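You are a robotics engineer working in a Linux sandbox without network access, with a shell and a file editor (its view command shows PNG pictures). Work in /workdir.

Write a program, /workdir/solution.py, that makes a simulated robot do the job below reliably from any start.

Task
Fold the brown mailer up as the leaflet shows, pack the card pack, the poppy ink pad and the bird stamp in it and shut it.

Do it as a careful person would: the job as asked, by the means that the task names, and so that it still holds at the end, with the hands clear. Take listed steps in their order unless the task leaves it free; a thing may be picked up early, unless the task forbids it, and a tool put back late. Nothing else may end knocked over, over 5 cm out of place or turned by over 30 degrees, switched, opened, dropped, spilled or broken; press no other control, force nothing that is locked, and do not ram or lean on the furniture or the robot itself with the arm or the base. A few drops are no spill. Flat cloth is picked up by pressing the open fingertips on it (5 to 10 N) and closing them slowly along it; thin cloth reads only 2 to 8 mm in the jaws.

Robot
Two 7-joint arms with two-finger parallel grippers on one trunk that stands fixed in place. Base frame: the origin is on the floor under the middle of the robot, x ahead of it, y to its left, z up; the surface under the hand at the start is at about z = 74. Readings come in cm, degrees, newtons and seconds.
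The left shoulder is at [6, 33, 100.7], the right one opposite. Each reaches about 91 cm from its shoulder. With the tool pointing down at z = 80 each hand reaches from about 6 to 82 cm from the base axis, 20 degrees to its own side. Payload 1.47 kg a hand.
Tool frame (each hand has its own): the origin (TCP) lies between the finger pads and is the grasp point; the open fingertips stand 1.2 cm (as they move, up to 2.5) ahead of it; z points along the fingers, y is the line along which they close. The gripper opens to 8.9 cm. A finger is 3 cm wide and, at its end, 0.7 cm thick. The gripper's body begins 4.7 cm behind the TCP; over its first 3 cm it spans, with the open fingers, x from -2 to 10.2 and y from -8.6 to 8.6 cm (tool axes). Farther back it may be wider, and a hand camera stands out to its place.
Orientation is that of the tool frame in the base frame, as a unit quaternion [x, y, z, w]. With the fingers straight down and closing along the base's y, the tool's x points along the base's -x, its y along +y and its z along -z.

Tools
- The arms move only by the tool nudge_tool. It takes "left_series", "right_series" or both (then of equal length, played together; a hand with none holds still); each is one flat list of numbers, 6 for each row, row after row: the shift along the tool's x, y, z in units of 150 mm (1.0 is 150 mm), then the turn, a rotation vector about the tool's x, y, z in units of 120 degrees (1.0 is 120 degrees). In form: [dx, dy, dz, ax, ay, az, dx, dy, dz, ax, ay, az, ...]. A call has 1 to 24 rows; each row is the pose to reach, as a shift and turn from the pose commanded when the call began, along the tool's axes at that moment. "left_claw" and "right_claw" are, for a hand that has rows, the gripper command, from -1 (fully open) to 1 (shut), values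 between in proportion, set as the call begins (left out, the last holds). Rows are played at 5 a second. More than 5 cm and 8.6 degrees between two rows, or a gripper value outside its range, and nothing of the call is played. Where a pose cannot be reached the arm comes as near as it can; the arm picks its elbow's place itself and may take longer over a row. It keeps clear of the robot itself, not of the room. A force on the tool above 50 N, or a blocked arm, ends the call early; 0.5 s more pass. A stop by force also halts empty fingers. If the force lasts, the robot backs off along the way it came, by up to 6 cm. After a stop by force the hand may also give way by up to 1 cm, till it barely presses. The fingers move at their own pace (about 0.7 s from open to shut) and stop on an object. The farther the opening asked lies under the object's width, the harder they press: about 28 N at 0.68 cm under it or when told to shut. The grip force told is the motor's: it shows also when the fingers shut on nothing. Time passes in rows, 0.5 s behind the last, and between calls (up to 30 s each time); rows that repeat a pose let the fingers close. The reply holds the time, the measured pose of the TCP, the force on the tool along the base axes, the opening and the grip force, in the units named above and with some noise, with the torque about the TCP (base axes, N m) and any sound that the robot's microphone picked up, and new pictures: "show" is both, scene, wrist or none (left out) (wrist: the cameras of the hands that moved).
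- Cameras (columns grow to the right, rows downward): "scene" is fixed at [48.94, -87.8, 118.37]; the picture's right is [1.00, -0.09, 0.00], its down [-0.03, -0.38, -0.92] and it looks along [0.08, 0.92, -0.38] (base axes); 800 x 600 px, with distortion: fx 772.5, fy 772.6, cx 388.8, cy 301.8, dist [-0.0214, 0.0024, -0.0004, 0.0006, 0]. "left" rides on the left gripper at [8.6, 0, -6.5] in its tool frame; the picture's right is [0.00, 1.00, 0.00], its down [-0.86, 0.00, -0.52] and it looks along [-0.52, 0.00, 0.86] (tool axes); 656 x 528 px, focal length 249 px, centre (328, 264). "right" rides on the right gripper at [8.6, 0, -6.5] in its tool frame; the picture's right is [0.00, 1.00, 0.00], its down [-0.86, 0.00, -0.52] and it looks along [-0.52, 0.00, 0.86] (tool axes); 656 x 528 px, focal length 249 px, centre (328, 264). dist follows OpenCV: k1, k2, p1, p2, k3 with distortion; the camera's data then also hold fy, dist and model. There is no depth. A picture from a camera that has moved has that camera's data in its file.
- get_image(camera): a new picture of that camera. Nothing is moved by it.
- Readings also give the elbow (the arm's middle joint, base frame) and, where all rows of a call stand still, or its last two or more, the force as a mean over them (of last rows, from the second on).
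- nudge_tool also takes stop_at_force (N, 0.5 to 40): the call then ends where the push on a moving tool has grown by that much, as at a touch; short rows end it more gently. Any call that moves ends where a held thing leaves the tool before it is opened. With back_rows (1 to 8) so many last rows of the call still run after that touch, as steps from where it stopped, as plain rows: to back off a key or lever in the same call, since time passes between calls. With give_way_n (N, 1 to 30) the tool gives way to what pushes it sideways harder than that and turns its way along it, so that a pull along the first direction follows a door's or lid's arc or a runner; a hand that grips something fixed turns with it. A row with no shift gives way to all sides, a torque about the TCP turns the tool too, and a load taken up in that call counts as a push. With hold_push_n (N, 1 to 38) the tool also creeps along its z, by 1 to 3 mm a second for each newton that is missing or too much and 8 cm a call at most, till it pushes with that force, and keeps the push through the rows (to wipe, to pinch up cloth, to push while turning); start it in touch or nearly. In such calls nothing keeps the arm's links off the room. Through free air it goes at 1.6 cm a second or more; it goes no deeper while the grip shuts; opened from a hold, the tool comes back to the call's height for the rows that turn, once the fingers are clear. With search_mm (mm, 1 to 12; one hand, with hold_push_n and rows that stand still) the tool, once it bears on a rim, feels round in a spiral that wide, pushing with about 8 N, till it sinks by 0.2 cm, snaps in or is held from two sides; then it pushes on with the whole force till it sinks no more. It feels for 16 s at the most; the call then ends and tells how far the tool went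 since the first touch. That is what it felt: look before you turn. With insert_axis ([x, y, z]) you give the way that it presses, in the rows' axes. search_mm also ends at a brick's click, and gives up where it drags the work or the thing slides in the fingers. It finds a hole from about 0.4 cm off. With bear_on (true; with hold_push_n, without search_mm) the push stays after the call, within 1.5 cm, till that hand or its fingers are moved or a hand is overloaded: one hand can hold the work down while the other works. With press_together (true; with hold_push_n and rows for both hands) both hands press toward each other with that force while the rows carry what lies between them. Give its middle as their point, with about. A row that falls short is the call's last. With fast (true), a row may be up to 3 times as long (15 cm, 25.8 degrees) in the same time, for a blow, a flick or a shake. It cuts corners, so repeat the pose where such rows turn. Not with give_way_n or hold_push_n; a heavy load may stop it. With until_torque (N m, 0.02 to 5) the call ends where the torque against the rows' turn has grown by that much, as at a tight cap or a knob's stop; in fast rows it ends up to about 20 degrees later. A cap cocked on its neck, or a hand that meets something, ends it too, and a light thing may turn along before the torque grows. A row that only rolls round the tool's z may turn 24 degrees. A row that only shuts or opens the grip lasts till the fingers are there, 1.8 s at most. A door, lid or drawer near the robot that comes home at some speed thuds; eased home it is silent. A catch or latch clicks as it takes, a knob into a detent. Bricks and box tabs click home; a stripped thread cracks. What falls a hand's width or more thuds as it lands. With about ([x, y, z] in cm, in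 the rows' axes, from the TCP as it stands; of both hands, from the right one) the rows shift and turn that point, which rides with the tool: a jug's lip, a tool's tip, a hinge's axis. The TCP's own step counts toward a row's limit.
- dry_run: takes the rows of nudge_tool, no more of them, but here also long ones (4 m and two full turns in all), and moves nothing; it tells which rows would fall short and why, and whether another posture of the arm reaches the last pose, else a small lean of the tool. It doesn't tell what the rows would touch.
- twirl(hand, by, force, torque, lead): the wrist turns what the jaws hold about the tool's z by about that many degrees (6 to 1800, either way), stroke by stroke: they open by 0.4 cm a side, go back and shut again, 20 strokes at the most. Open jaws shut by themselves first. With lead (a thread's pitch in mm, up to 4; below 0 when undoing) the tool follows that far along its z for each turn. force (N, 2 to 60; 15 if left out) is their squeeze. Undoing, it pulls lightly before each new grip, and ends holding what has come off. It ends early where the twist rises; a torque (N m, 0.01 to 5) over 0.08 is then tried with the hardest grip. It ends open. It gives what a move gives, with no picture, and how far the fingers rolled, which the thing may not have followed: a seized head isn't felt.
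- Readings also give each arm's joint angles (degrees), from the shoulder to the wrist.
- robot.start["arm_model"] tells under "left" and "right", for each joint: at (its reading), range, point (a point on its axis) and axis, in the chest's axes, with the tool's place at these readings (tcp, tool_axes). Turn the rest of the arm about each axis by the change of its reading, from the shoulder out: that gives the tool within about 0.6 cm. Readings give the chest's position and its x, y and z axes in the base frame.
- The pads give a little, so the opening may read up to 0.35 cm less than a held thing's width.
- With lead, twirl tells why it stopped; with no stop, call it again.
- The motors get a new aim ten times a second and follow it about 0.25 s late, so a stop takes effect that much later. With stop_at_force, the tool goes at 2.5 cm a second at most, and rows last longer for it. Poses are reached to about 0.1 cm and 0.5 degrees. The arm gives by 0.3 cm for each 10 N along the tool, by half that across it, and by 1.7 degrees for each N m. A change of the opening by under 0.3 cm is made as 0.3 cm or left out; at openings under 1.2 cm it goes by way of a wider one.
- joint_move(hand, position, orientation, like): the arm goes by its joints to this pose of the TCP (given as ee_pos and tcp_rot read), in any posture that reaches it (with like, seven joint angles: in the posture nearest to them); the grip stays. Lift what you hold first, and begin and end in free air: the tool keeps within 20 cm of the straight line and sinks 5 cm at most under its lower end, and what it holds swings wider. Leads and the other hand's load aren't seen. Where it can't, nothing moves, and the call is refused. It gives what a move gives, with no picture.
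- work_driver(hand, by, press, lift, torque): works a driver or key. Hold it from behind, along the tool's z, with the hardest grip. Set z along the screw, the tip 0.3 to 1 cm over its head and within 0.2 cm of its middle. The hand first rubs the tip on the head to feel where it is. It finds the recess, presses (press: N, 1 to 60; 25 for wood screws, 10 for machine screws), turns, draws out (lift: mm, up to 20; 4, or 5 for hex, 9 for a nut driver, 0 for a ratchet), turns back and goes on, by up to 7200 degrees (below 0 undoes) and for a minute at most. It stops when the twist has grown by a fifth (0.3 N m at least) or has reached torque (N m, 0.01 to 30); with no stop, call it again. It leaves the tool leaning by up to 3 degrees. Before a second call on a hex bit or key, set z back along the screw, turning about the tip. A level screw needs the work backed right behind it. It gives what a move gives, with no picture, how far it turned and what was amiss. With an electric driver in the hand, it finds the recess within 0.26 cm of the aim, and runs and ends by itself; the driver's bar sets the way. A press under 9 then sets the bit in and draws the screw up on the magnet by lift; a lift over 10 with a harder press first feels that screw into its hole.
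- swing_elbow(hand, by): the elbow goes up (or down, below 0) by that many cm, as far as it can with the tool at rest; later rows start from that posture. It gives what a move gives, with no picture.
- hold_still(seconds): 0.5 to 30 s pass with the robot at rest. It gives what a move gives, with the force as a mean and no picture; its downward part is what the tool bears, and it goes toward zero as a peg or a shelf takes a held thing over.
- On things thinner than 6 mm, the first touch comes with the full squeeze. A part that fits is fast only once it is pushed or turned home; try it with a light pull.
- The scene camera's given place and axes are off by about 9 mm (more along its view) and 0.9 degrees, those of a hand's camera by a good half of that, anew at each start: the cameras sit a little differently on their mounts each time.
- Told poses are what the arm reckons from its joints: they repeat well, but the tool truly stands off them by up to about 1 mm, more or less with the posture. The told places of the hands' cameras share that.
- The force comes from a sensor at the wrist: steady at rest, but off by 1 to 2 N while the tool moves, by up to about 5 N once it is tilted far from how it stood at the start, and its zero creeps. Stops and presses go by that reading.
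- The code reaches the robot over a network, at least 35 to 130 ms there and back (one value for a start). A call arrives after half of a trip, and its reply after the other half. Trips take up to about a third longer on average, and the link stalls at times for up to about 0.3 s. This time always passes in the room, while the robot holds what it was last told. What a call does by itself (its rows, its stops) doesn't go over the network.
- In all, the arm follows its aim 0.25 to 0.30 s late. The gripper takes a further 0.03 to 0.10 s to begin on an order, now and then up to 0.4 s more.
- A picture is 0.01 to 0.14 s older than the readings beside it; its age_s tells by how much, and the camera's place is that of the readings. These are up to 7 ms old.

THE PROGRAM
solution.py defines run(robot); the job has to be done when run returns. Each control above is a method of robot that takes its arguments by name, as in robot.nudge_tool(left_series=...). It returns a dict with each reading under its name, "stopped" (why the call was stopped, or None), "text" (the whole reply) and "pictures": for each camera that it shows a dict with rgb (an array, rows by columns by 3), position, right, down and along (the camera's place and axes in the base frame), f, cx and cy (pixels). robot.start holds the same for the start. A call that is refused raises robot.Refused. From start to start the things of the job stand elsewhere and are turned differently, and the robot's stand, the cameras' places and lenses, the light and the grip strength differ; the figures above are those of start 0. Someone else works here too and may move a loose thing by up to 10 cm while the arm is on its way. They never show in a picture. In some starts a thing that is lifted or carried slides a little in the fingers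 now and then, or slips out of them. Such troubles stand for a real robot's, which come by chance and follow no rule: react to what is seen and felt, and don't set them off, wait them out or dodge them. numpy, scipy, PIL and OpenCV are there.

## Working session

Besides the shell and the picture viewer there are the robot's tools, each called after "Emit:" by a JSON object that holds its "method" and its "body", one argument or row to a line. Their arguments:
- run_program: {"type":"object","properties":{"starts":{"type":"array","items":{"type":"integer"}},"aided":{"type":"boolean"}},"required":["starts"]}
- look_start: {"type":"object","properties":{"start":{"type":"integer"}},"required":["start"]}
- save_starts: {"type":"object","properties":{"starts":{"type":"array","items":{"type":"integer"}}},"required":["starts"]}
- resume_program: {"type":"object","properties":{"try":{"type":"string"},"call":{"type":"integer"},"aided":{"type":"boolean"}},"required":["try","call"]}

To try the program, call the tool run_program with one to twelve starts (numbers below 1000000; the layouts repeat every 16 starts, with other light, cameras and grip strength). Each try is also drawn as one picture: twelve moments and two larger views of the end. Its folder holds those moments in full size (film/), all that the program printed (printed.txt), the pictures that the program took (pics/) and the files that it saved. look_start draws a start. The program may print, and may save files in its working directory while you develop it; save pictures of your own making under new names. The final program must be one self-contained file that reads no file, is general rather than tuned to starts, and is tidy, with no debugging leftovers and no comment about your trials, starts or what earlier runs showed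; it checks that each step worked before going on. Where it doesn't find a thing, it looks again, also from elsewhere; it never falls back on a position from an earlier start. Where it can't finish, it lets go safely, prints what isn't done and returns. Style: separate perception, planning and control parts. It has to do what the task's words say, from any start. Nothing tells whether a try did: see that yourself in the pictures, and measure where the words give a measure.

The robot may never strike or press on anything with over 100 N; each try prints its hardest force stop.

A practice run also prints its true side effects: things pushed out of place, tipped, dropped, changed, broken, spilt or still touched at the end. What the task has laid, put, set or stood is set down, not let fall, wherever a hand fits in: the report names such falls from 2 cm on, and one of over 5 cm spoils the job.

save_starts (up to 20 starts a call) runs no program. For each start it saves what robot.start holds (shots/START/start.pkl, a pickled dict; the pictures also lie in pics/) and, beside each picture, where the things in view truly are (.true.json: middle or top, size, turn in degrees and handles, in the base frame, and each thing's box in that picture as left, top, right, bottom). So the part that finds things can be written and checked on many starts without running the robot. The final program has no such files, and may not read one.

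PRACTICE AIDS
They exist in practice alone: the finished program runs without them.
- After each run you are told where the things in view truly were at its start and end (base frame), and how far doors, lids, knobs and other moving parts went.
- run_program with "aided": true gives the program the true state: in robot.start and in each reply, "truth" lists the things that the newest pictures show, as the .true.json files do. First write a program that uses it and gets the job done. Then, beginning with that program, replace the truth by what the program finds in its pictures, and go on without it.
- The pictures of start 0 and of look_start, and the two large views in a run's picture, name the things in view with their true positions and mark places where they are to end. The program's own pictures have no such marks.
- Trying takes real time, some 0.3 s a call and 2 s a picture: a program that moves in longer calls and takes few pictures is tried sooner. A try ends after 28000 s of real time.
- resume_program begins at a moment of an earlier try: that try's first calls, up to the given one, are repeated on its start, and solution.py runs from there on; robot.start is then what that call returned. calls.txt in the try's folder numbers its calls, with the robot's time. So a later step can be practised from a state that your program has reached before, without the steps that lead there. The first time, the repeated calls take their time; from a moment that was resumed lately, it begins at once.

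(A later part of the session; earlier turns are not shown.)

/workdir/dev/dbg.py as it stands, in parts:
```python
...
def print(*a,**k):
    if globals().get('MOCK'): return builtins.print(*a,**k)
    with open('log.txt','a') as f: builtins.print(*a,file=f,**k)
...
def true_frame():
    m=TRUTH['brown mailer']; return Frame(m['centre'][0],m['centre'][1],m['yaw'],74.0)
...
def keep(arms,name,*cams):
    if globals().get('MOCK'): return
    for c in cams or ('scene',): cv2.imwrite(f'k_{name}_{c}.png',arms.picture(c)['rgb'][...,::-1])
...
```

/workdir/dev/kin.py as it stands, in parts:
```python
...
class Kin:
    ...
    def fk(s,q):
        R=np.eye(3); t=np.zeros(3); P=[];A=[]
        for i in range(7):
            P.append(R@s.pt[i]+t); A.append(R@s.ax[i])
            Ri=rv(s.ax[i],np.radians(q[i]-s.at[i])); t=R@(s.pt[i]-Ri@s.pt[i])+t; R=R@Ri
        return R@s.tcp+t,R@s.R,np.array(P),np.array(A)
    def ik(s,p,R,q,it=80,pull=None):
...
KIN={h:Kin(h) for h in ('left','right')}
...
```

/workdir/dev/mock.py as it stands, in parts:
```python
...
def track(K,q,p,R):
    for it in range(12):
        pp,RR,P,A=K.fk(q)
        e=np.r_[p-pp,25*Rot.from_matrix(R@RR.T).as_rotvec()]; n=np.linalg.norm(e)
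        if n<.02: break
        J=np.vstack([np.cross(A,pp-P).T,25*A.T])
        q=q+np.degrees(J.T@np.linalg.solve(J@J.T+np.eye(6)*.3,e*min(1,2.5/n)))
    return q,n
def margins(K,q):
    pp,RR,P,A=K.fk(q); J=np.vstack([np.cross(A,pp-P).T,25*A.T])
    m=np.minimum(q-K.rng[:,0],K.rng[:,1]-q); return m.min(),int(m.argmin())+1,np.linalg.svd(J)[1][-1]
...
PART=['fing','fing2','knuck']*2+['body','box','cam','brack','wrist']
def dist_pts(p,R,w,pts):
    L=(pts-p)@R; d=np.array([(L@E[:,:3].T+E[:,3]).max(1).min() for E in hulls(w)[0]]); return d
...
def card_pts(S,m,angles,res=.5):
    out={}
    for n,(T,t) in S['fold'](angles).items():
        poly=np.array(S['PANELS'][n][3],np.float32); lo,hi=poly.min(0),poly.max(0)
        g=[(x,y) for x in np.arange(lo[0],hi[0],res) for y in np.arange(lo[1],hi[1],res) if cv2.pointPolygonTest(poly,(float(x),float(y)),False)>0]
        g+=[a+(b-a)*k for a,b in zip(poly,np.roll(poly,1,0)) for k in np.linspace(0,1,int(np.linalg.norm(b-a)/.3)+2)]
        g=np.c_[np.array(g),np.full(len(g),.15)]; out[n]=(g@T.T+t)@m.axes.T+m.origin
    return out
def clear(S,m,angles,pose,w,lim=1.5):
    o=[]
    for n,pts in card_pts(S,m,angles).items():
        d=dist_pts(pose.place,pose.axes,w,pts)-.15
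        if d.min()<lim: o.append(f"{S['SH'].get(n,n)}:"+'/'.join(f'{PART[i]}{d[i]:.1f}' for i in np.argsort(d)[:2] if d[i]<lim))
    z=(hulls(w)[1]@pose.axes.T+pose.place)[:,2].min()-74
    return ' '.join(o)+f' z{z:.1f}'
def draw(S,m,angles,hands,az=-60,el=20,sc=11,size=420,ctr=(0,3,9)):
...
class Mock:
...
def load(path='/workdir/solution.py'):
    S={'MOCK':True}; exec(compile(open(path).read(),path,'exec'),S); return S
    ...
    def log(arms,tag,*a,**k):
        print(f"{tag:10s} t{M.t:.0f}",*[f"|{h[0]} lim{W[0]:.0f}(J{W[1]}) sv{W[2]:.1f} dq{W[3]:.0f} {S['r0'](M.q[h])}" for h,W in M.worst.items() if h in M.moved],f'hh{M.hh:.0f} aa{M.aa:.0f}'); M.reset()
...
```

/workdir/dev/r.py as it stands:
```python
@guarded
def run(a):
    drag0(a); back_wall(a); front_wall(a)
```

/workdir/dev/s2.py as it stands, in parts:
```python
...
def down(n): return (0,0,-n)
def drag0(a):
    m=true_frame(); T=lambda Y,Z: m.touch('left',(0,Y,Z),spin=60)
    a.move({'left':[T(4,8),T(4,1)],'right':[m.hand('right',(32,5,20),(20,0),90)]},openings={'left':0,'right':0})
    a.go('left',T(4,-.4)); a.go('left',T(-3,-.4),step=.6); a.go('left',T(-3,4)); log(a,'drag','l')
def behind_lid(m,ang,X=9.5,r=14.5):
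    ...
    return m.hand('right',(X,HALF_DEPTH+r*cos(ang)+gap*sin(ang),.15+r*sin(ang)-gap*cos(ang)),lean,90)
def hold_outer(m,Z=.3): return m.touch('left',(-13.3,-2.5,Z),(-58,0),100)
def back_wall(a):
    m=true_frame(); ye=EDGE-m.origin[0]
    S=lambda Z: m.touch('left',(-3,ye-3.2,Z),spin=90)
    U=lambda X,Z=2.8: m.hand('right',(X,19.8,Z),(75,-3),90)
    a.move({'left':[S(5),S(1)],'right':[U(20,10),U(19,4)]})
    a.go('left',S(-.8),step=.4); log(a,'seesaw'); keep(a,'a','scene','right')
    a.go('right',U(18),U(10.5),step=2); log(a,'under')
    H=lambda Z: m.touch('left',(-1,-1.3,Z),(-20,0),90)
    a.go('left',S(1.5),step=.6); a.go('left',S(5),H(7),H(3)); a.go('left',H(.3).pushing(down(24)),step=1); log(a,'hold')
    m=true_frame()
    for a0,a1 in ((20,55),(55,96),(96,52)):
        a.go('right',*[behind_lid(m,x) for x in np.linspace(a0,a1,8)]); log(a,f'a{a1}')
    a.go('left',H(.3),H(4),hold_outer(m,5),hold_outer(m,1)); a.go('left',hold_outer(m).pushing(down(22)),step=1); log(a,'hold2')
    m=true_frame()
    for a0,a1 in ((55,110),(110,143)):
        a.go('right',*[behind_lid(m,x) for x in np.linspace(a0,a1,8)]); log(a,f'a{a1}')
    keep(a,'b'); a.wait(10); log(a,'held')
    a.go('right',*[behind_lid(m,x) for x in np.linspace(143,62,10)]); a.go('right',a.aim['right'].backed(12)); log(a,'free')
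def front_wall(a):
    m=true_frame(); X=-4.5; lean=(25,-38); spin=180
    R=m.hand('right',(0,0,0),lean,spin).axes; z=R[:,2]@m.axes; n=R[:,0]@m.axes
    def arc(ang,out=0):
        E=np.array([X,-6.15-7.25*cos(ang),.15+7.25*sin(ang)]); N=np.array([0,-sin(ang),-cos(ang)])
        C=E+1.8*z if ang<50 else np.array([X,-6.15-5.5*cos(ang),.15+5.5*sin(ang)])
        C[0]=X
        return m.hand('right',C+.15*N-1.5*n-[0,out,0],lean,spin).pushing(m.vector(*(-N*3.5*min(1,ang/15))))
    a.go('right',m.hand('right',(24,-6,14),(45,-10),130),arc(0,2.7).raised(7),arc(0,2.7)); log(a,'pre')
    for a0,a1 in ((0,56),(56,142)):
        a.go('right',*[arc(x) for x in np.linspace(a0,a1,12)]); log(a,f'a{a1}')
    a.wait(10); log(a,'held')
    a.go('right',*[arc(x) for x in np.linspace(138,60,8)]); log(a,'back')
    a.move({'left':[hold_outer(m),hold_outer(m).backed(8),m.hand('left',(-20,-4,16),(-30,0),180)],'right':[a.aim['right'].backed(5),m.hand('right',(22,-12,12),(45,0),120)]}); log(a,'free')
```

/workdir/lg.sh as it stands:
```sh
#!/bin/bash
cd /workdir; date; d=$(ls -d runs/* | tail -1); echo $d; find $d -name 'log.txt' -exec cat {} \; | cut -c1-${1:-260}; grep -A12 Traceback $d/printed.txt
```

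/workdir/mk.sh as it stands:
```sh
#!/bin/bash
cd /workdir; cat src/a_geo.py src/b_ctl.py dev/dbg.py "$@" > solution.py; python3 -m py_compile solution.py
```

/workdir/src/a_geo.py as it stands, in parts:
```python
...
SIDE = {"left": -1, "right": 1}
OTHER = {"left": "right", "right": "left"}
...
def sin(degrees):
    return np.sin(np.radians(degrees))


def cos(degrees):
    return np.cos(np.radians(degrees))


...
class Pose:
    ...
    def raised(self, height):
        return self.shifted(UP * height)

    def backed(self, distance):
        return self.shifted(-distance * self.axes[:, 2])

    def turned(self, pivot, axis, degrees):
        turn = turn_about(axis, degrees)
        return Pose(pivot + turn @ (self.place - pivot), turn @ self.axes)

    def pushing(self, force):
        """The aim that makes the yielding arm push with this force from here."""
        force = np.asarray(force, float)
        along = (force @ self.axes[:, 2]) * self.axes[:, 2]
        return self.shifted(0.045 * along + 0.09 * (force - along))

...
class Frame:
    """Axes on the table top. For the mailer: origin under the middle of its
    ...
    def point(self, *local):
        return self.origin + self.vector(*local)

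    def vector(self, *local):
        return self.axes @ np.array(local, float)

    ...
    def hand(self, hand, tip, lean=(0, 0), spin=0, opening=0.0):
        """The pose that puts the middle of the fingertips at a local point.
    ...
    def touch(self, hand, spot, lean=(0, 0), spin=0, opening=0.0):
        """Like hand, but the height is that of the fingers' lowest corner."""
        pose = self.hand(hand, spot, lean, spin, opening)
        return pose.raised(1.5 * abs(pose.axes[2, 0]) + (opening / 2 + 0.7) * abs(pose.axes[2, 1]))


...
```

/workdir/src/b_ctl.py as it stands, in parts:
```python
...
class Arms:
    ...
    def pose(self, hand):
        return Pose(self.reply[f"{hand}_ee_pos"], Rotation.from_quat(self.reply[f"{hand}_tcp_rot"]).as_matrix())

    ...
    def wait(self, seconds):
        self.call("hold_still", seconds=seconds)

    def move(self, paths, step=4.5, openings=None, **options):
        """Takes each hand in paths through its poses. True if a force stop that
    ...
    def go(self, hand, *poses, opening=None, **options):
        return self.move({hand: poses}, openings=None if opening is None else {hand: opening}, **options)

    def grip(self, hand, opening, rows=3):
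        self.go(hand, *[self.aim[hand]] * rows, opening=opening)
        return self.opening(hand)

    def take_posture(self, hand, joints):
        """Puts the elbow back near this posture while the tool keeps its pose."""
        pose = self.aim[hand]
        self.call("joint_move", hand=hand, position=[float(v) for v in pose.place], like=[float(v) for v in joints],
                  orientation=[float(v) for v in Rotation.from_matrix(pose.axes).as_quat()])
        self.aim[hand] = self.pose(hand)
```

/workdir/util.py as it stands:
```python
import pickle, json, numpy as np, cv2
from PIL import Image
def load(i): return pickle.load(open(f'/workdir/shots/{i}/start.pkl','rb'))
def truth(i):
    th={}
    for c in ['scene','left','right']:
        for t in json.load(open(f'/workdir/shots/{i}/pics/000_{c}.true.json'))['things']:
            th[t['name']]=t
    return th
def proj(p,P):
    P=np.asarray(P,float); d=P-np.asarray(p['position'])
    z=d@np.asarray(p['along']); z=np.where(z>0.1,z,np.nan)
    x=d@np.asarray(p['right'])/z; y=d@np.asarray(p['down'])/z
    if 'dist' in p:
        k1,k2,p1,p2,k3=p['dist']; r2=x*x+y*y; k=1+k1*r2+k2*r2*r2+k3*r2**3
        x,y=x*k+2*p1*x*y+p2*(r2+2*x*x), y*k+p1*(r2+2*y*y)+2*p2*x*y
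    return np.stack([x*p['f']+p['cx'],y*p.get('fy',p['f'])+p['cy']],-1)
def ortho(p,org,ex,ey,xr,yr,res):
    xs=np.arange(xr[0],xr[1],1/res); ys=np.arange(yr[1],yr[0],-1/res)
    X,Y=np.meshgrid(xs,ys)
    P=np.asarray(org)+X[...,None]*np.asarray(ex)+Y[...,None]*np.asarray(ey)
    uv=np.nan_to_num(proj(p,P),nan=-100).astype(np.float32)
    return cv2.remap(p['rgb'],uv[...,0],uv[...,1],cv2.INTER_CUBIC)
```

```bash
cd /workdir; python3 - <<'E'
s=open('dev/s2.py').read()
s=s.replace("T=lambda Y,Z: m.touch('left',(0,Y,Z),spin=60)","T=lambda Y,Z: m.touch('left',(0,Y,Z),opening=8.9)").replace("openings={'left':0,'right':0}","openings={'left':8.9,'right':0}").replace("T(-3,-.4)","T(-2,-.4)").replace("T(-3,4)","T(-2,4)")
s=s.replace("m.touch('left',(-3,ye-3.2,Z),spin=90)","m.touch('left',(0,ye-4,Z),opening=8.9)")
s=s.replace("m.touch('left',(-1,-1.3,Z),(-20,0),90)","m.touch('left',(-1,-1.3,Z),opening=8.9)")
s=s.replace("m.touch('left',(-13.3,-2.5,Z),(-58,0),100)","m.touch('left',(-15.8,0,Z),(-42,0),90,8.9)")
s=s.replace("H(.3),H(4),hold_outer(m,5)","H(.3),H(4),hold_outer(m,7)")
s=s.replace("m.hand('right',(24,-6,14),(45,-10),130)","m.hand('right',(28,-2,20),(20,0),130),m.hand('right',(16,-15,14),(5,-25),180)").replace("m.hand('right',(22,-12,12),(45,0),120)","m.hand('right',(16,-15,14),(5,-25),180),m.hand('right',(28,-2,20),(20,0),130)")
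s=s.replace("hold_outer(m).backed(8),m.hand('left',(-20,-4,16),(-30,0),180)]","hold_outer(m).backed(8),m.hand('left',(-22,-4,16),(-30,0),180)]")
open('dev/s2.py','w').write(s)
E
./mk.sh dev/s2.py dev/r.py; python3 dev/mock.py 48.6 23.3 -90
cat > /tmp/c.py <<'E'
import sys; sys.path.insert(0,'/workdir/dev')
from mock import *
S=load(); globals().update({k:v for k,v in S.items() if k[0]!='_' and k not in('print',)})
m=Frame(49,23.3,-90,74)
for ang in (96,110,120,130,140):
    A={'back wall':ang-4,'lid':6}
    print(ang,'|H',clear(S,m,A,m.touch('left',(-1,-1.3,.3),opening=8.9),8.9),'|O',clear(S,m,A,hold_outer(m),8.9))
print(clear(S,m,{'front wall':140},hold_outer(m),8.9))
E
python3 /tmp/c.py
```

```text
drag       t7 |l lim22(J7) sv5.5 dq25 [127 -21 -116 138 -32 37 -143] |r lim38(J7) sv6.0 dq5 [74 13 -60 111 36 61 -91] hh19 aa30
seesaw     t11 |l lim-4(J7) sv0.7 dq31 [88 8 -64 160 24 18 -179] |r lim40(J7) sv8.2 dq14 [28 65 -25 75 108 82 -135] hh17 aa31
under      t13 |r lim39(J7) sv8.0 dq3 [33 71 -22 65 112 74 -131] hh22 aa29
hold       t17 |l lim-9(J7) sv0.5 dq25 [138 -28 -130 136 -43 32 -138] hh13 aa27
a55        t19 |r lim46(J2) sv7.5 dq3 [35 61 -24 70 103 82 -117] hh11 aa25
a96        t22 |r lim57(J2) sv8.3 dq4 [45 44 -28 90 91 82 -111] hh5 aa20
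a52        t24 |r lim56(J2) sv8.2 dq4 [34 62 -24 69 104 81 -118] hh5 aa20
hold2      t29 |l lim30(J7) sv6.8 dq9 [105 -45 -130 123 5 47 -122] hh11 aa25
a110       t31 |r lim57(J2) sv8.3 dq5 [51 37 -30 99 89 76 -112] hh22 aa44
a143       t33 |r lim60(J7) sv10.8 dq3 [63 29 -31 114 88 60 -115] hh22 aa42
held       t43 hh99 aa99
free       t47 |r lim58(J7) sv8.6 dq6 [28 54 -29 77 96 95 -117] hh22 aa42
pre        t53 |r lim13(J7) sv3.7 dq18 [96 50 -32 101 -83 8 162] hh11 aa30
a56        t56 |r lim13(J7) sv3.4 dq3 [87 43 -29 101 -75 8 144] hh8 aa27
a142       t59 |r lim31(J7) sv3.5 dq2 [77 49 -27 93 -71 3 136] hh7 aa24
held       t69 hh99 aa99
back       t71 |r lim32(J7) sv3.6 dq2 [87 43 -28 101 -74 8 143] hh7 aa24
free       t74 |l lim43(J3) sv9.0 dq7 [101 -5 -132 122 23 72 -42] |r lim32(J7) sv4.0 dq17 [79 -3 -51 124 20 50 -34] hh9 aa28
96 |H floor:fing-0.0/fing-0.0 lid:wrist1.0/box1.3 tk:wrist0.1 z0.3 |O lfe:fing1.4 lbe:fing0.5/fing21.3 lo:fing0.1/fing0.1 lt:fing0.1/fing0.1 li:fing0.6/fing0.6 z0.3
110 |H floor:fing-0.0/fing-0.0 lid:wrist-1.9/body-1.6 tk:wrist-3.9 z0.3 |O lfe:fing1.4 lbe:fing-0.0/fing21.4 lw:cam-0.7/brack0.1 lo:fing0.1/fing0.1 lt:fing0.1/fing0.1 li:fing0.6/fing0.6 z0.3
120 |H floor:fing-0.0/fing-0.0 lid:body-3.3/wrist-0.5 tk:wrist-1.4/body0.2 lw:knuck1.1/fing21.2 z0.3 |O lfe:fing1.4 lbe:fing-0.3/fing21.5 lw:cam-0.6/brack0.3 lo:fing0.1/fing0.1 lt:fing0.1/fing0.1 li:fing0.6/fing0.6 z0.3
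130 |H floor:fing-0.0/fing-0.0 B:body1.0 lid:body-2.7/knuck-1.0 tk:brack0.1/body0.9 lw:knuck-0.2/fing20.2 rw:knuck0.9/fing21.4 z0.3 |O lfe:fing1.4 lbe:fing-0.4 lw:cam1.2 lo:fing0.1/fing0.1 lt:fing0.1/fing0.1 li:fing0.6/fing0.6 z0.3
140 |H floor:fing-0.0/fing-0.0 B:fing20.6/fing20.6 lid:body-1.5/knuck-1.0 tk:brack0.0 lbe:fing20.8/knuck1.3 lw:knuck-0.8/fing2-0.5 rw:knuck0.9/fing21.3 z0.3 |O lfe:fing1.4 lbe:fing-0.0 lo:fing0.1/fing0.1 lt:fing0.1/fing0.1 li:fing0.6/fing0.6 z0.3
lfe:fing0.1 lbe:fing1.4 lo:fing0.1/fing0.1 lt:fing0.1/fing0.1 li:fing0.6/fing0.6 z0.3
```

```bash
cd /workdir; python3 - <<'E'
s=open('dev/s2.py').read()
s=s.replace("def hold_outer(m,Z=.3): return m.touch('left',(-15.8,0,Z),(-42,0),90,8.9)","def hold_outer(m,Z=.3,Y=-2): return m.touch('left',(-15.2,Y,Z),(-52,0),90,6)")
s=s.replace("a.go('left',H(.3),H(4),hold_outer(m,7),hold_outer(m,1))","a.go('left',H(.3),H(4)); a.go('left',hold_outer(m,7),hold_outer(m,1),opening=6)")
s=s.replace("    a.go('right',m.hand('right',(28,-2,20),(20,0),130),m.hand('right',(16,-15,14),(5,-25),180),arc(0,2.7).raised(7),arc(0,2.7)); log(a,'pre')","    a.move({'right':[m.hand('right',(28,-2,20),(20,0),130),m.hand('right',(16,-15,14),(5,-25),180),arc(0,2.7).raised(7),arc(0,2.7)],'left':[hold_outer(m,1),hold_outer(m,1,2)]})\n    a.go('left',hold_outer(m,.3,2).pushing(down(22)),step=1); log(a,'pre')")
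s=s.replace("[hold_outer(m),hold_outer(m).backed(8)","[hold_outer(m,.3,2),hold_outer(m,.3,2).backed(8)")
s=s.replace("def drag0(a):\n","def drag0(a):\n    a.take_posture('left',[15,0,0,120,0,60,-165]); log(a,'posture')\n")
open('dev/s2.py','w').write(s)
E
./mk.sh dev/s2.py dev/r.py; python3 dev/mock.py 48.6 23.3 -90
```

```text
posture    t2 hh99 aa99
drag       t9 |l lim6(J7) sv7.8 dq8 [15 8 -2 140 1 32 -167] |r lim38(J7) sv6.0 dq5 [74 13 -60 111 36 61 -91] hh19 aa30
seesaw     t13 |l lim10(J7) sv5.1 dq10 [18 3 0 161 -0 17 -162] |r lim40(J7) sv8.2 dq14 [28 65 -25 75 108 82 -135] hh17 aa32
under      t14 |r lim39(J7) sv8.0 dq3 [33 71 -22 65 112 74 -131] hh22 aa29
hold       t19 |l lim6(J7) sv5.4 dq8 [15 17 -3 139 2 24 -169] hh13 aa27
a55        t21 |r lim46(J2) sv7.5 dq3 [35 61 -24 70 103 82 -117] hh11 aa25
a96        t23 |r lim57(J2) sv8.3 dq4 [45 44 -28 90 91 82 -111] hh5 aa20
a52        t25 |r lim56(J2) sv8.2 dq4 [34 62 -24 69 104 81 -118] hh5 aa20
hold2      t31 |l lim-1(J7) sv8.1 dq7 [-17 35 -16 117 53 76 -159] hh11 aa25
a110       t33 |r lim57(J2) sv8.3 dq5 [51 37 -30 99 89 76 -112] hh22 aa43
a143       t36 |r lim60(J7) sv10.8 dq3 [63 29 -31 114 88 60 -115] hh22 aa40
held       t46 hh99 aa99
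free       t49 |r lim58(J7) sv8.6 dq6 [28 54 -29 77 96 95 -117] hh22 aa40
pre        t56 |l lim18(J7) sv11.1 dq8 [-17 39 -14 109 54 77 -155] |r lim13(J7) sv3.7 dq18 [96 50 -32 101 -83 8 162] hh13 aa23
a56        t59 |r lim13(J7) sv3.4 dq3 [87 43 -29 101 -75 8 144] hh9 aa23
a142       t62 |r lim31(J7) sv3.5 dq2 [77 49 -27 93 -71 3 136] hh7 aa22
held       t72 hh99 aa99
back       t74 |r lim32(J7) sv3.6 dq2 [87 43 -28 101 -74 8 143] hh7 aa22
free       t78 |l lim21(J7) sv10.0 dq10 [-0 4 -33 122 28 75 -46] |r lim32(J7) sv4.0 dq17 [79 -3 -51 124 20 50 -34] hh10 aa22
```

```bash
cd /workdir; python3 - <<'E'
s=open('dev/s2.py').read()
s=s.replace("a.go('left',hold_outer(m,7),hold_outer(m,1),opening=6)","a.go('left',m.touch('left',(-10,-2,7),(-15,0),70,6),hold_outer(m,5),hold_outer(m,1),opening=6)")
open('dev/s2.py','w').write(s)
E
./mk.sh dev/s2.py dev/r.py; python3 dev/mock.py 48.6 23.3 -90 | grep hold2
```

```text
hold2      t31 |l lim6(J7) sv8.1 dq8 [-16 35 -17 117 53 76 -159] hh11 aa25
```

Emit:
{"method": "run_program", "body": {
  "starts": [15],
  "aided": true
}}

```text
start 15: the program ran to its end; ended at 87 s after 34 calls; force stops 0; side effects: none; picture: runs/024_start15/film.png
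truly, at the start (base frame, cm): brown mailer middle [53.7, 23.5, 74.1], turned -89.0 degrees; card pack middle [70.5, -16.4, 75.2], turned -80.0 degrees; brown mailer inside top [54.1, 23.5, 74.3], turned -89.0 degrees; poppy ink pad middle [61.6, -17.6, 75.2], turned -87.0 degrees; bird stamp middle [53.2, -18.7, 75.3], turned -77.0 degrees; brown mailer front wall middle [44.0, 23.3, 74.1], turned to 0.0 degrees (shut 90.0, open 0.0); brown mailer left front ear middle [43.9, 35.6, 74.1], turned to -0.0 degrees (shut 90.0, open 0.0); brown mailer left outer wall middle [53.5, 37.0, 74.1], turned to 0.0 degrees (shut 90.0, open 0.0); brown mailer right front ear middle [44.2, 11.1, 74.1], turned to -0.0 degrees (shut 90.0, open 0.0); brown mailer left wall top middle [53.5, 40.9, 74.1], turned to 0.0 degrees (shut 90.0, open 0.0); brown mailer right outer wall middle [53.9, 10.0, 74.1], turned to 0.0 degrees (shut 90.0, open 0.0); brown mailer back wall middle [63.5, 23.6, 74.1], turned to -0.0 degrees (shut 90.0, open 0.0); order tray middle [62.1, -17.5, 74.6], turned -83.0 degrees; brown mailer left inner wall middle [53.4, 44.9, 74.1], turned to 0.0 degrees (shut 90.0, open 0.0); brown mailer left back ear middle [63.2, 35.9, 74.1], turned to 0.0 degrees (shut 90.0, open 0.0); brown mailer right inner wall middle [54.0, 2.1, 74.1], turned to 0.0 degrees (shut 90.0, open 0.0)
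truly, at the end (base frame, cm): brown mailer middle [47.4, 24.5, 74.2], turned -90.0 degrees; card pack middle [70.5, -16.4, 75.2], turned -80.0 degrees; brown mailer inside top [47.8, 24.5, 74.3], turned -90.0 degrees; poppy ink pad middle [61.6, -17.6, 75.2], turned -87.0 degrees; bird stamp middle [53.2, -18.7, 75.3], turned -77.0 degrees; brown mailer left front ear middle [40.7, 36.8, 77.6], turned to -0.9 degrees (shut 90.0, open 0.0); brown mailer left lid wing middle [56.6, 36.0, 87.1], turned to 0.0 degrees (shut 90.0, open 0.0); brown mailer left inner wall middle [47.3, 46.0, 74.2], turned to -0.0 degrees (shut 90.0, open 0.0); brown mailer left wall top middle [47.3, 42.0, 74.2], turned to 0.8 degrees (shut 90.0, open 0.0); brown mailer left outer wall middle [47.4, 38.0, 74.1], turned to -0.0 degrees (shut 90.0, open 0.0); brown mailer left back ear middle [54.4, 36.8, 77.6], turned to -1.1 degrees (shut 90.0, open 0.0); brown mailer right lid wing middle [56.4, 13.1, 87.2], turned to 5.8 degrees (shut 90.0, open 0.0); brown mailer right inner wall middle [47.5, 3.1, 74.2], turned to -0.0 degrees (shut 90.0, open 0.0); brown mailer right wall top middle [47.5, 7.1, 74.2], turned to -0.0 degrees (shut 90.0, open 0.0); brown mailer right front ear middle [40.8, 12.3, 77.6], turned to -0.9 degrees (shut 90.0, open 0.0); brown mailer right back ear middle [54.5, 12.3, 77.6], turned to -1.3 degrees (shut 90.0, open 0.0)
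truly, parts that move: brown mailer front wall turns from 90 (shut) to 0 (open) degrees: 0 at the start, -5.3 to 139.1 on the way, 82.4 at the end; brown mailer left front ear turns from 90 (shut) to 0 (open) degrees: -0 at the start, -6.5 to 2.2 on the way, -0.9 at the end; brown mailer left outer wall turns from 90 (shut) to 0 (open) degrees: 0 at the start, -0.1 to 0.9 on the way, -0 at the end; brown mailer right front ear turns from 90 (shut) to 0 (open) degrees: -0 at the start, -6.5 to 0.1 on the way, -0.9 at the end; brown mailer left wall top turns from 90 (shut) to 0 (open) degrees: 0 at the start, 0 to 0.8 on the way, 0.8 at the end; brown mailer right outer wall turns from 90 (shut) to 0 (open) degrees: 0 at the start, 0 to 0 on the way, 0 at the end; brown mailer back wall turns from 90 (shut) to 0 (open) degrees: -0 at the start, -1.7 to 93 on the way, 76.1 at the end; brown mailer left inner wall turns from 90 (shut) to 0 (open) degrees: 0 at the start, 0 to 0 on the way, -0 at the end
```

```bash
cd /workdir; ./lg.sh
```

```text
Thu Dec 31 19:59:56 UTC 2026
runs/024_start15
posture #1 t2 |l[-2.5 -9.4 23.6] F[0.1 -0.1 0.5] w8.89 |r[37.5 -10.3 25.7] F[0.3 -0.4 0.1] w8.89 | c=(53.7,23.5,74.1,-89.0,0)
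drag #5 t9 |l[-0.2 3.2 3.9] F[0.1 -0.1 -0.1] w8.89 | c=(48.4,23.3,74.1,-89.0,0)
seesaw #7 t14 |l[0.0 -11.3 -0.6] F[0.3 -1.7 6.1] w8.93 |r[19.0 20.9 4.0] F[-0.1 0.2 -0.9] | F=-5 c=(47.3,23.3,78.5,-89.0,26)
under #10 t15 |l[0.1 -11.4 -0.5] F[0.9 -1.5 6.0] w8.93 |r[10.5 20.8 2.8] F[-0.3 0.2 -0.5] | B=-2 c=(47.4,23.3,78.3,-89.0,25)
hold #13 t20 |l[-1.0 -1.2 0.3] F[-1.7 -6.6 23.8] w8.93 |r[10.6 19.7 2.7] F[0.2 -0.3 -2.7] | F=1 B=13 lid=5 rw=17 c=(48.4,23.4,74.1,-89.0,0)
a55 #14 t22 |l[-1.0 -1.2 0.3] F[-1.8 -5.2 22.7] w8.93 |r[9.9 15.5 11.2] F[2.3 1.2 -1.9] | B=50 lid=7 c=(48.5,23.5,74.1,-88.0,0)
a96 #15 t25 |l[-1.0 -1.2 0.3] F[-1.6 -5.2 23.2] w8.93 |r[9.7 5.4 14.6] F[0.6 1.3 -0.1] | B=93 rw=9
a52 #16 t28 |l[-0.9 -1.2 0.3] F[-1.8 -5.1 23.0] w8.93 |r[9.9 16.1 10.6] F[1.0 0.6 -0.9] | B=55 lid=2
hold2 #19 t35 |l[-14.4 -1.1 1.4] F[6.2 -6.9 37.0] w6.28 |r[10.2 17.6 10.6] F[0.3 0.5 -0.9] | B=49 rw=7 c=(47.3,24.4,74.2,-90.0,0)
a110 #20 t38 |l[-14.4 -1.1 1.4] F[5.9 -7.0 37.0] w6.28 |r[9.5 2.4 14.2] F[0.6 1.1 -0.6] | lid=4 c=(47.3,24.4,74.3,-90.0,1)
a143 #21 t40 |l[-14.4 -1.1 1.4] F[6.0 -6.9 37.1] w6.28 |r[9.5 -4.3 10.3] F[-0.1 2.1 0.3] | lbe=-3 lid=9 c=(47.3,24.4,74.2,-90.0,0)
held #23 t50 |l[-14.4 -1.1 1.4] F[6.0 -6.7 37.0] w6.28 |r[9.5 -4.3 10.3] F[0.0 1.3 0.4] | rbe=-2
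free #25 t54 |l[-14.5 -1.1 1.4] F[5.8 -7.1 37.1] w6.28 |r[20.9 16.2 15.4] F[0.4 0.1 -0.9] | B=77 lbe=-1 lid=1
pre #28 t63 |l[-15.2 2.2 1.4] F[6.0 -8.4 37.3] w6.28 |r[-4.4 -16.1 -2.0] F[0.4 -0.4 -0.5] | c=(47.2,24.5,74.2,-90.0,0)
a56 #29 t66 |l[-15.3 2.1 1.4] F[5.9 -7.8 37.5] w6.32 |r[-4.6 -10.7 3.9] F[0.7 -3.8 -1.4] | F=56 c=(47.4,24.5,74.2,-90.0,0)
a142 #30 t69 |l[-15.3 2.1 1.4] F[6.1 -7.4 37.3] w6.32 |r[-4.6 -3.3 3.2] F[0.5 -4.9 5.9] | F=138 lfe=-3 rfe=-2 c=(47.4,24.5,74.1,-90.0,0)
held #31 t80 |l[-15.3 2.1 1.4] F[5.9 -7.0 37.1] w6.32 |r[-4.6 -3.2 3.1] F[-0.7 -3.4 4.7] | lfe=-6 rfe=-6
back #32 t82 |l[-15.3 2.1 1.4] F[5.9 -7.1 37.3] w6.32 |r[-4.5 -10.1 4.1] F[-0.0 -0.2 -0.4] | F=82 lfe=-1 rfe=-1 c=(47.4,24.5,74.2,-90.0,0)
free #34 t87 |l[-22.0 -4.1 16.3] F[-0.2 0.2 0.1] w5.93 |r[28.2 -2.1 20.0] F[0.2 0.4 0.0] | 
```

```bash
cd /workdir; cat > dev/s3.py <<'E'

def pinch_pose(m,h,X=3.5,Z=3.8,Y=-6.15,w=0): s=SIDE[h]; return m.hand(h,(s*X,Y,Z),(s*28,0),270,w)
def pinch_front(a,h):
    m=true_frame()
    a.go(h,pinch_pose(m,h,13,17,-7),pinch_pose(m,h,6.5,9.5,-6.8),pinch_pose(m,h,Y=-6.3),opening=4)
    a.grip(h,0,4)
    a.go(h,pinch_pose(m,h).pushing(down(4))); log(a,'seat',h[0])
def unpinch(a,h):
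    m=true_frame()
    a.grip(h,4); a.go(h,pinch_pose(m,h,7,10,-6.5),pinch_pose(m,h,18,18,-7)); log(a,'unpinch',h[0])
def ear_poses(m,h,e,spin):
    s=SIDE[h]
    def P(X,Y,Z=2.8): return m.hand(h,(s*X,e*Y,Z),(s*55,0),spin)
    arc=[P(9.49+.4+4*cos(t)+.15*sin(t),6.15-4*sin(t)+1.5+.15*cos(t)) for t in (0,15,30,45,60,75)]
    return [P(18,9.8),P(13.6,9.6)],arc+[P(10,3),P(8.7,2.6),P(7.3,2.6),P(5.8,2.7)],[P(12,2.4),P(18,2.4)]
def ears(a,h,spin=0):
    s=SIDE[h]
    for e in (1,-1):
        m=true_frame(); pre,push,out=ear_poses(m,h,e,spin)
        if e==1: a.go(h,m.hand(h,(s*26,4,14),(s*30,0),spin),m.hand(h,(s*20,8,7),(s*55,0),spin),opening=0)
        a.go(h,*pre); a.go(h,*push); log(a,f'ear{e}'); a.wait(3)
        a.go(h,*out); log(a,'out')
def side_poses(m,h):
    s=SIDE[h]
    def P(X,Z,ln,w=0): return m.hand(h,(s*X,0,Z),(s*ln,0),0,w)
    def arc(t,r,d,ln): return P(9.83+r*cos(t)+d*sin(t),.15+r*sin(t)-d*cos(t),ln)
    def jaws(X,Z,ln,w): return P(X-w/2*cos(ln),Z+w/2*sin(ln),ln,w)
    return P,arc,jaws
def side(a,h,tilt=10):
    m=true_frame(); s=SIDE[h]; o=OTHER[h]; P,arc,jaws=side_poses(m,h); seat=a.aim[o]
    a.move({o:[seat.turned(m.point(-s*9.83,0,0),m.vector(0,-s,0),tilt)],h:[P(24,11,52),P(28,8,52),P(27.5,3,52)]}); log(a,'tilt'); keep(a,'a','scene',h)
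    a.go(h,P(22,3,52)); a.go(o,seat.turned(m.point(-s*9.83,0,0),m.vector(0,-s,0),tilt/2),seat); log(a,'under')
    a.go(h,arc(25,12.5,1.2,52),arc(40,12.3,1.1,50),arc(55,12,.9,45),arc(70,11.5,.8,38),arc(85,11,.7,28),P(9.6,11,22)); log(a,'up')
    a.go(h,P(8.8,10.7,20),P(8.6,10.4,20),P(8.6,10.4,20),opening=6); log(a,'open')
    a.go(h,jaws(11,7.5,20,6),jaws(10.3,6,20,6),step=1); log(a,'r85'); keep(a,'b','scene',h)
    a.go(h,jaws(10.2,3,20,6),step=1); log(a,'r120')
    a.go(h,jaws(10.15,3,12,4),opening=4); log(a,'w4'); keep(a,'c','scene',h)
    a.go(h,jaws(10.1,3,5,2.3),opening=2.3); log(a,'w2')
    a.go(h,P(9.5,3,0),P(9.5,3,0),P(9.5,3,0),P(9.5,3,0),opening=0); log(a,'shut'); keep(a,'d','scene',h)
    a.grip(h,3); log(a,'open')
    a.go(h,P(9.5,10,0),P(18,16,20)); log(a,'free'); keep(a,'e','scene',h)
E
cat > dev/r.py <<'E'
@guarded
def run(a):
    if globals().get('MOCK'): drag0(a); back_wall(a); front_wall(a)
    pinch_front(a,'left'); ears(a,'right'); side(a,'right')
E
./mk.sh dev/s2.py dev/s3.py dev/r.py; python3 dev/mock.py 47.4 24.5 -90 | tail -15
cat > /tmp/c.py <<'E'
import sys; sys.path.insert(0,'/workdir/dev')
from mock import *
S=load(); globals().update({k:v for k,v in S.items() if k[0]!='_' and k not in('print',)})
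m=Frame(49,23.3,-90,74); A={'front wall':90,'back wall':76}
print('pinch',clear(S,m,A,pinch_pose(m,'left'),.3))
for p in ear_poses(m,'right',1,0)[0]: print('ear',clear(S,m,A,p,0))
P,arc,jaws=side_poses(m,'right'); A.update({'right front ear':90,'right back ear':90,'back wall':85}); ims=[]
print(clear(S,m,A,P(27.5,3,52),0))
for al,ro,p,w in ((25,5,arc(25,12.5,1.2,52),0),(52,8,arc(55,12,.9,45),0),(82,10,arc(85,11,.7,28),0),(90,63,jaws(11,7.5,20,6),6),(90,120,jaws(10.2,3,20,6),6),(90,145,jaws(10.15,3,12,4),4),(90,180,P(9.5,3,0),1)):
    B={**A,'right outer wall':al,'right wall top':ro/2,'right inner wall':ro/2}; print(al,ro,clear(S,m,B,p,w)); ims.append(draw(S,m,B,[(pinch_pose(m,'left'),.3),(p,w)],-90,0,9,330,(6,0,13)))
ims.append(draw(S,m,B,[(pinch_pose(m,'left'),.3),(p,w)],-30,30,9,330,(6,0,13)))
cv2.imwrite('/workdir/v/d.png',np.vstack([np.hstack(ims[:4]),np.hstack(ims[4:])]))
E
python3 /tmp/c.py
```

```text
ear1       t93 |r lim-49(J7) sv7.0 dq12 [56 43 -20 102 104 49 -221] hh7 aa25
out        t97 |r lim-55(J7) sv10.0 dq5 [50 35 -25 117 100 58 -230] hh9 aa28
ear-1      t101 |r lim-66(J7) sv9.3 dq7 [60 38 -18 111 110 46 -226] hh6 aa24
out        t106 |r lim-59(J7) sv9.7 dq4 [53 29 -23 126 104 55 -234] hh9 aa27
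tilt       t108 |l lim34(J4) sv10.4 dq6 [8 5 -23 145 50 54 36] |r lim-60(J7) sv10.6 dq7 [46 27 -30 129 92 60 -235] hh19 aa39
under      t110 |l lim33(J4) sv9.4 dq6 [13 2 -19 148 45 43 47] |r lim-58(J7) sv10.8 dq2 [50 29 -26 125 97 56 -232] hh18 aa40
up         t112 |r lim-55(J7) sv9.0 dq15 [73 30 -33 102 47 45 -166] hh10 aa21
open       t113 |r lim12(J7) sv9.6 dq3 [74 33 -33 98 45 47 -163] hh7 aa20
r85        t114 |r lim10(J7) sv9.4 dq1 [72 38 -31 97 48 44 -165] hh6 aa18
r120       t116 |r lim8(J7) sv9.3 dq1 [71 41 -29 97 51 41 -167] hh6 aa17
w4         t117 |r lim16(J7) sv9.2 dq9 [74 44 -33 92 43 47 -159] hh6 aa16
w2         t117 |r lim23(J7) sv8.7 dq6 [76 47 -36 87 37 54 -152] hh7 aa15
shut       t119 |r lim26(J7) sv8.2 dq5 [76 50 -37 83 33 59 -149] hh7 aa14
open       t120 |r lim26(J7) sv8.2 dq0 [76 50 -37 83 33 59 -149] hh7 aa14
free       t122 |r lim9(J7) sv7.7 dq13 [78 17 -43 112 38 49 -166] hh7 aa14
pinch F:fing-0.0/fing0.0 lfe:cam1.0 z3.1
ear  z2.2
ear rbe:fing0.4/fing20.7 z2.2
 z2.4
25 5 ri:fing-0.1/fing20.6 z3.8
52 8 ri:fing0.0/fing0.6 z9.0
82 10 ri:fing0.0/fing0.5 z10.7
90 63 rfe:fing1.1 rbe:fing1.0 ro:fing0.8 rt:fing0.9 ri:fing-0.4/fing1.5 z7.3
90 120 rfe:fing0.4 rbe:fing0.5 ro:fing0.2 ri:fing-0.1 z2.8
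90 145 rfe:fing0.4/fing21.3 rbe:fing0.4/fing21.3 ro:fing0.2/fing21.1 rt:fing1.1/fing21.4 ri:fing0.1/fing21.4 z2.9
90 180 rfe:fing0.3/fing0.4 rbe:fing0.3/fing0.4 ro:fing0.0/fing20.3 rt:fing20.4/fing20.4 ri:fing0.0/knuck0.3 z2.9
```

View /workdir/v/d.png

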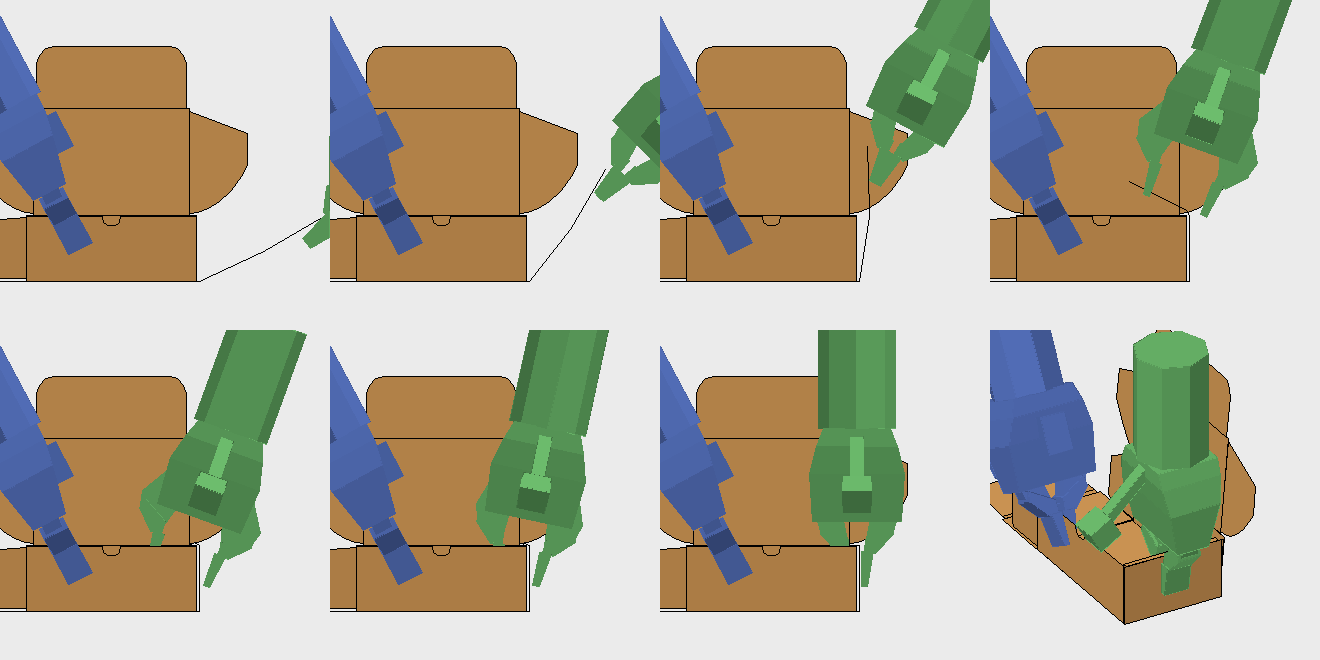

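```bash
cd /workdir; cat >> dev/mock.py <<'E'
def postures(h,pose,n=40,seed=0):
    K=KIN[h]; rng=np.random.default_rng(seed); out=[]
    for i in range(n):
        j3=rng.uniform(-150,150); az=np.degrees(np.arctan2(abs(pose.place[1]-K.pt[0][1]),pose.place[0]-6))
        q,ok=K.ik(pose.place,pose.axes,[az-j3*.8,rng.uniform(-40,60),j3,110,rng.uniform(-90,90),rng.uniform(0,90),rng.uniform(-150,100)],it=40)
        if ok and K.fk(q)[2][3][2]>106 and all(abs(q-o).max()>20 for o in out): out.append(q)
    return out
def follow(S,h,poses,q):
    K=KIN[h]; w=[999,0,99]
    for r in S['rows_through'](h,poses[0],poses[1:],4.5):
        q,e=track(K,q,r.place,r.axes); m,j,sv=margins(K,q)
        if m<w[0]: w[0],w[1]=m,j
        w[2]=min(w[2],sv if e<.1 else -e)
    return w,q
def best(S,h,poses,k=3,tag=''):
    R=[(follow(S,h,poses,q),q) for q in postures(h,poses[0])]
    R.sort(key=lambda r:-min(r[0][0][0],4*r[0][0][2]))
    for (w,qe),q in R[:k]: print(tag,h[0],f'lim{w[0]:.0f}(J{w[1]}) sv{w[2]:.1f}',S['r0'](q),'->',S['r0'](qe))
E
cat > /tmp/c.py <<'E'
import sys; sys.path.insert(0,'/workdir/dev')
from mock import *
S=load(); globals().update({k:v for k,v in S.items() if k[0]!='_' and k not in('print',)})
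def path(m,h,ends,ly=0):
    s=SIDE[h]; P=lambda X,Y,Z,ln,sp,ly=0: m.hand(h,(s*X,Y,Z),(s*ln,ly),sp)
    mid=(90+ends)/2
    return [P(26,0,20,25,90),P(18,9.8,2.8,55,90),P(6,2.7,2.8,55,90),P(18,-9.8,2.8,55,90),P(6,-2.7,2.8,55,90),P(27,0,3,55,90),P(20,0,8,50,90),P(14,0,11,35,mid,ly/2),P(9,0,11,20,ends,ly),P(7.5,0,4,20,ends,ly),P(9.5,0,3,0,ends,ly),P(9.5,0,12,0,ends,ly)]
m=Frame(48,24,-90,74)
best(S,'right',path(m,'right',0),3,'R0'); best(S,'right',path(m,'right',180,-20),2,'R180')
best(S,'left',path(m,'left',0),2,'L0'); best(S,'left',path(m,'left',180,-20),3,'L180')
for y,yaw in ((14,-90),(14,-70),(20,-65),(10,-75)):
    best(S,'left',path(Frame(51,y,yaw,74),'left',0),2,f'L0 {y} {yaw}')
E
time python3 /tmp/c.py
```

```text
R0 r lim36(J4) sv7.5 [-55 34 92 122 -18 46 -46] -> [11 53 61 77 -46 76 -108]
R0 r lim34(J4) sv7.0 [-49 7 79 122 21 46 -74] -> [19 44 43 78 -31 69 -115]
R0 r lim37(J4) sv6.9 [-23 2 51 121 27 48 -78] -> [27 40 30 79 -21 66 -120]
R180 r lim27(J7) sv6.8 [106 9 -81 120 40 54 -87] -> [106 53 -69 97 43 51 28]
R180 r lim26(J7) sv6.7 [-83 -5 110 120 35 51 -84] -> [-74 -52 111 97 42 51 29]
L0 l lim28(J7) sv9.0 [-104 54 94 108 -29 82 -90] -> [-86 59 100 130 -60 78 -137]
L0 l lim28(J7) sv9.0 [76 -54 -86 108 -29 82 -90] -> [94 -59 -80 130 -60 78 -137]
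L180 l lim10(J2) sv8.0 [-98 80 108 105 -50 98 -74] -> [-106 52 106 148 -73 51 49]
L180 l lim6(J7) sv1.4 [7 11 -44 108 28 82 -136] -> [49 -22 -54 153 -39 25 27]
L180 l lim16(J7) sv1.3 [-32 8 -2 108 21 79 -131] -> [8 -15 -10 155 -6 20 3]
L0 14 -90 l lim36(J2) sv9.4 [83 -48 -85 114 -24 73 -83] -> [113 -50 -88 122 -54 71 -130]
L0 14 -90 l lim28(J7) sv8.5 [-98 32 89 115 -7 69 -96] -> [-67 33 86 124 -39 60 -139]
L0 14 -70 l lim19(J4) sv6.5 [-118 72 114 138 -43 75 -48] -> [-69 62 100 128 -62 80 -102]
L0 14 -70 l lim17(J4) sv6.8 [56 -61 -66 139 -32 67 -57] -> [108 -51 -83 129 -54 72 -106]
L0 20 -65 l lim19(J4) sv7.2 [-127 73 114 138 -41 76 -52] -> [-80 63 102 131 -62 81 -103]
L0 20 -65 l lim19(J4) sv7.0 [52 -72 -66 138 -41 76 -53] -> [100 -62 -78 131 -61 80 -104]
L0 10 -75 l lim21(J4) sv6.4 [-113 64 112 136 -37 69 -53] -> [-63 56 96 124 -58 76 -105]
L0 10 -75 l lim21(J4) sv6.5 [67 -63 -68 136 -36 68 -54] -> [117 -55 -84 124 -57 75 -106]
real	0m4.679s
user	0m4.833s
sys	0m0.040s
```

```bash
cd /workdir; python3 - <<'E'
from util import *
np.set_printoptions(precision=0,suppress=True,linewidth=200)
for i in range(16):
    s=load(i); print(i,np.array(s['left_ee_pos']),np.array(s['left_joint angles']),np.array(s['right_ee_pos']),np.array(s['right_joint angles']),s['chest position'])
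E
```

```text
0 [46.  8. 97.] [  28.   -0.    4.  116.   -0.   64. -147.] [ 42. -27. 108.] [  83.  -43.  -49.  118.  -31.   93. -140.] [-0.0, 0.0, 100.71]
1 [ 43.  17. 105.] [  40.  -15.  -14.  118.   -4.   77. -153.] [ 42. -20. 104.] [  80.  -31.  -48.  123.  -23.   79. -139.] [-0.02, -0.0, 100.72]
2 [ 47.  24. 101.] [  78.  -22.  -58.  121.  -20.   72. -151.] [ 42. -19. 106.] [  82.  -28.  -48.  118.  -21.   83. -139.] [-0.01, 0.01, 100.7]
3 [ 44.  15. 102.] [  40.  -12.  -13.  121.   -3.   71. -152.] [ 44. -16. 102.] [  83.  -21.  -51.  121.  -17.   74. -141.] [0.01, -0.0, 100.69]
4 [ 44.  16. 103.] [  40.  -13.  -14.  119.   -3.   73. -152.] [ 41. -21. 107.] [  80.  -32.  -46.  120.  -23.   84. -139.] [0.0, 0.01, 100.73]
5 [ 48.  26. 103.] [  76.  -22.  -58.  118.  -19.   75. -155.] [ 43. -16. 104.] [  83.  -22.  -50.  118.  -17.   77. -140.] [0.01, 0.0, 100.71]
6 [ 43.  17. 105.] [  40.  -15.  -14.  118.   -4.   77. -153.] [ 40. -24. 104.] [  76.  -40.  -45.  128.  -27.   83. -138.] [-0.01, 0.01, 100.69]
7 [ 46.  21. 108.] [  64.  -16.  -40.  110.  -10.   82. -154.] [ 44. -13. 101.] [  53.   -9.  -24.  120.   -4.   69. -149.] [-0.02, 0.01, 100.71]
8 [ 37.  12. 108.] [  61.  -21.  -22.  118.   -8.   82. -138.] [ 39. -25. 106.] [  74.  -42.  -42.  126.  -27.   88. -139.] [-0.01, -0.01, 100.69]
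9 [ 42.  19. 107.] [  38.  -18.  -15.  118.   -5.   80. -155.] [ 44. -68.  99.] [-39.   8.  -4. 104.   1.  68. 137.] [0.01, -0.0, 100.71]
10 [ 49.  12. 104.] [  20.   -1.    6.  106.    0.   75. -154.] [ 38. -27. 108.] [  73.  -46.  -40.  124.  -28.   94. -139.] [-0.0, 0.01, 100.71]
11 [49. 21. 99.] [ 104.  -31.  -75.  116.  -31.   75. -140.] [ 60. -27.  99.] [ -53.   42.   83.   92.  -42.   83. -147.] [0.01, -0.0, 100.71]
12 [ 45.  11. 103.] [  27.   -6.    2.  114.    0.   72. -150.] [ 46. -19. 101.] [ 100.  -35.  -65.  120.  -32.   78. -134.] [0.0, -0.01, 100.71]
13 [59. 30. 98.] [ 120.  -36.  -99.  100.  -37.   77. -152.] [ 44. -14. 105.] [  83.  -17.  -50.  114.  -13.   78. -142.] [0.0, 0.0, 100.72]
14 [ 44.  15. 103.] [  40.  -12.  -13.  119.   -3.   72. -152.] [ 47. -22. 100.] [  99.  -38.  -68.  120.  -36.   79. -136.] [-0.01, -0.01, 100.7]
15 [44. 26. 99.] [  78.  -33.  -56.  129.  -28.   73. -145.] [ 44. -14. 101.] [  83.  -17.  -51.  120.  -14.   71. -142.] [-0.01, 0.0, 100.71]
```

```bash
cd /workdir; cat > /tmp/c.py <<'E'
import sys; sys.path.insert(0,'/workdir/dev')
from mock import *
S=load(); globals().update({k:v for k,v in S.items() if k[0]!='_' and k not in('print',)})
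m=Frame(49,23.3,-90,74)
def need(h,e,pose,A):
    """smallest ear angle that is free of the hand (coming from below), and which part touches"""
    n=f"{h} {'back' if e>0 else 'front'} ear"
    for t in range(176,-4,-4):
        d=dist_pts(pose.place,pose.axes,0,card_pts(S,m,{**A,n:t})[n])-.15
        if d.min()<0: return f'{t+2}{PART[d.argmin()][0]}{PART[d.argmin()][-1]}'
    return '-'
for ln,spin in ((55,0),(55,45),(55,90),(62,90),(62,60)):
  for e,A in ((1,{'front wall':90,'back wall':76}),):
    P=lambda X,Y,Z=2.8: m.hand('right',(X,e*Y,Z),(ln,0),spin)
    B={**A,'back wall':86}
    print(ln,spin,e,clear(S,m,A,P(13.6,9.8),0,1.2),'|',clear(S,m,{**B,'right back ear':45},P(12.8,5),0,1.2),'|',[need('right',e,P(X,Y),B) for X,Y in ((13.5,6),(12.5,4),(11,3),(9,2.6),(7,2.6),(6,3),(5.5,3.4))])
E
python3 /tmp/c.py
```

```text
55 0 1 rbe:fing0.6/fing20.8 z2.2 | rbe:fing0.0/fing0.2 z2.2 | ['26fg', '54fg', '78fg', '110fg', '142fg', '154fg', '162fg']
55 45 1 rbe:fing0.5/fing0.8 z1.5 | rbe:fing0.0/fing0.1 rw:body1.1 ro:fing0.8/fing1.0 z1.5 | ['26fg', '58fg', '82fg', '110fg', '138fg', '154fg', '178f2']
55 90 1 rbe:fing20.9/fing0.9 rw:cam-0.5 z1.6 | rbe:fing0.1/fing0.4 rw:cam0.4 ro:fing0.9/fing0.9 z1.6 | ['22fg', '54fg', '82fg', '114fg', '138fg', '150fg', '178f2']
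62 90 1 rbe:fing1.0/fing21.0 rw:cam0.6 z1.5 | rbe:fing0.2/fing0.5 rw:cam0.4 ro:fing0.9/fing0.9 z1.5 | ['22fg', '54fg', '82fg', '114fg', '138fg', '150fg', '178f2']
62 60 1 rbe:fing0.5/fing21.0 z1.3 | rbe:fing-0.1/fing0.2 ro:fing0.7/fing0.9 z1.3 | ['30fg', '58fg', '82fg', '110fg', '134fg', '150fg', '178f2']
```

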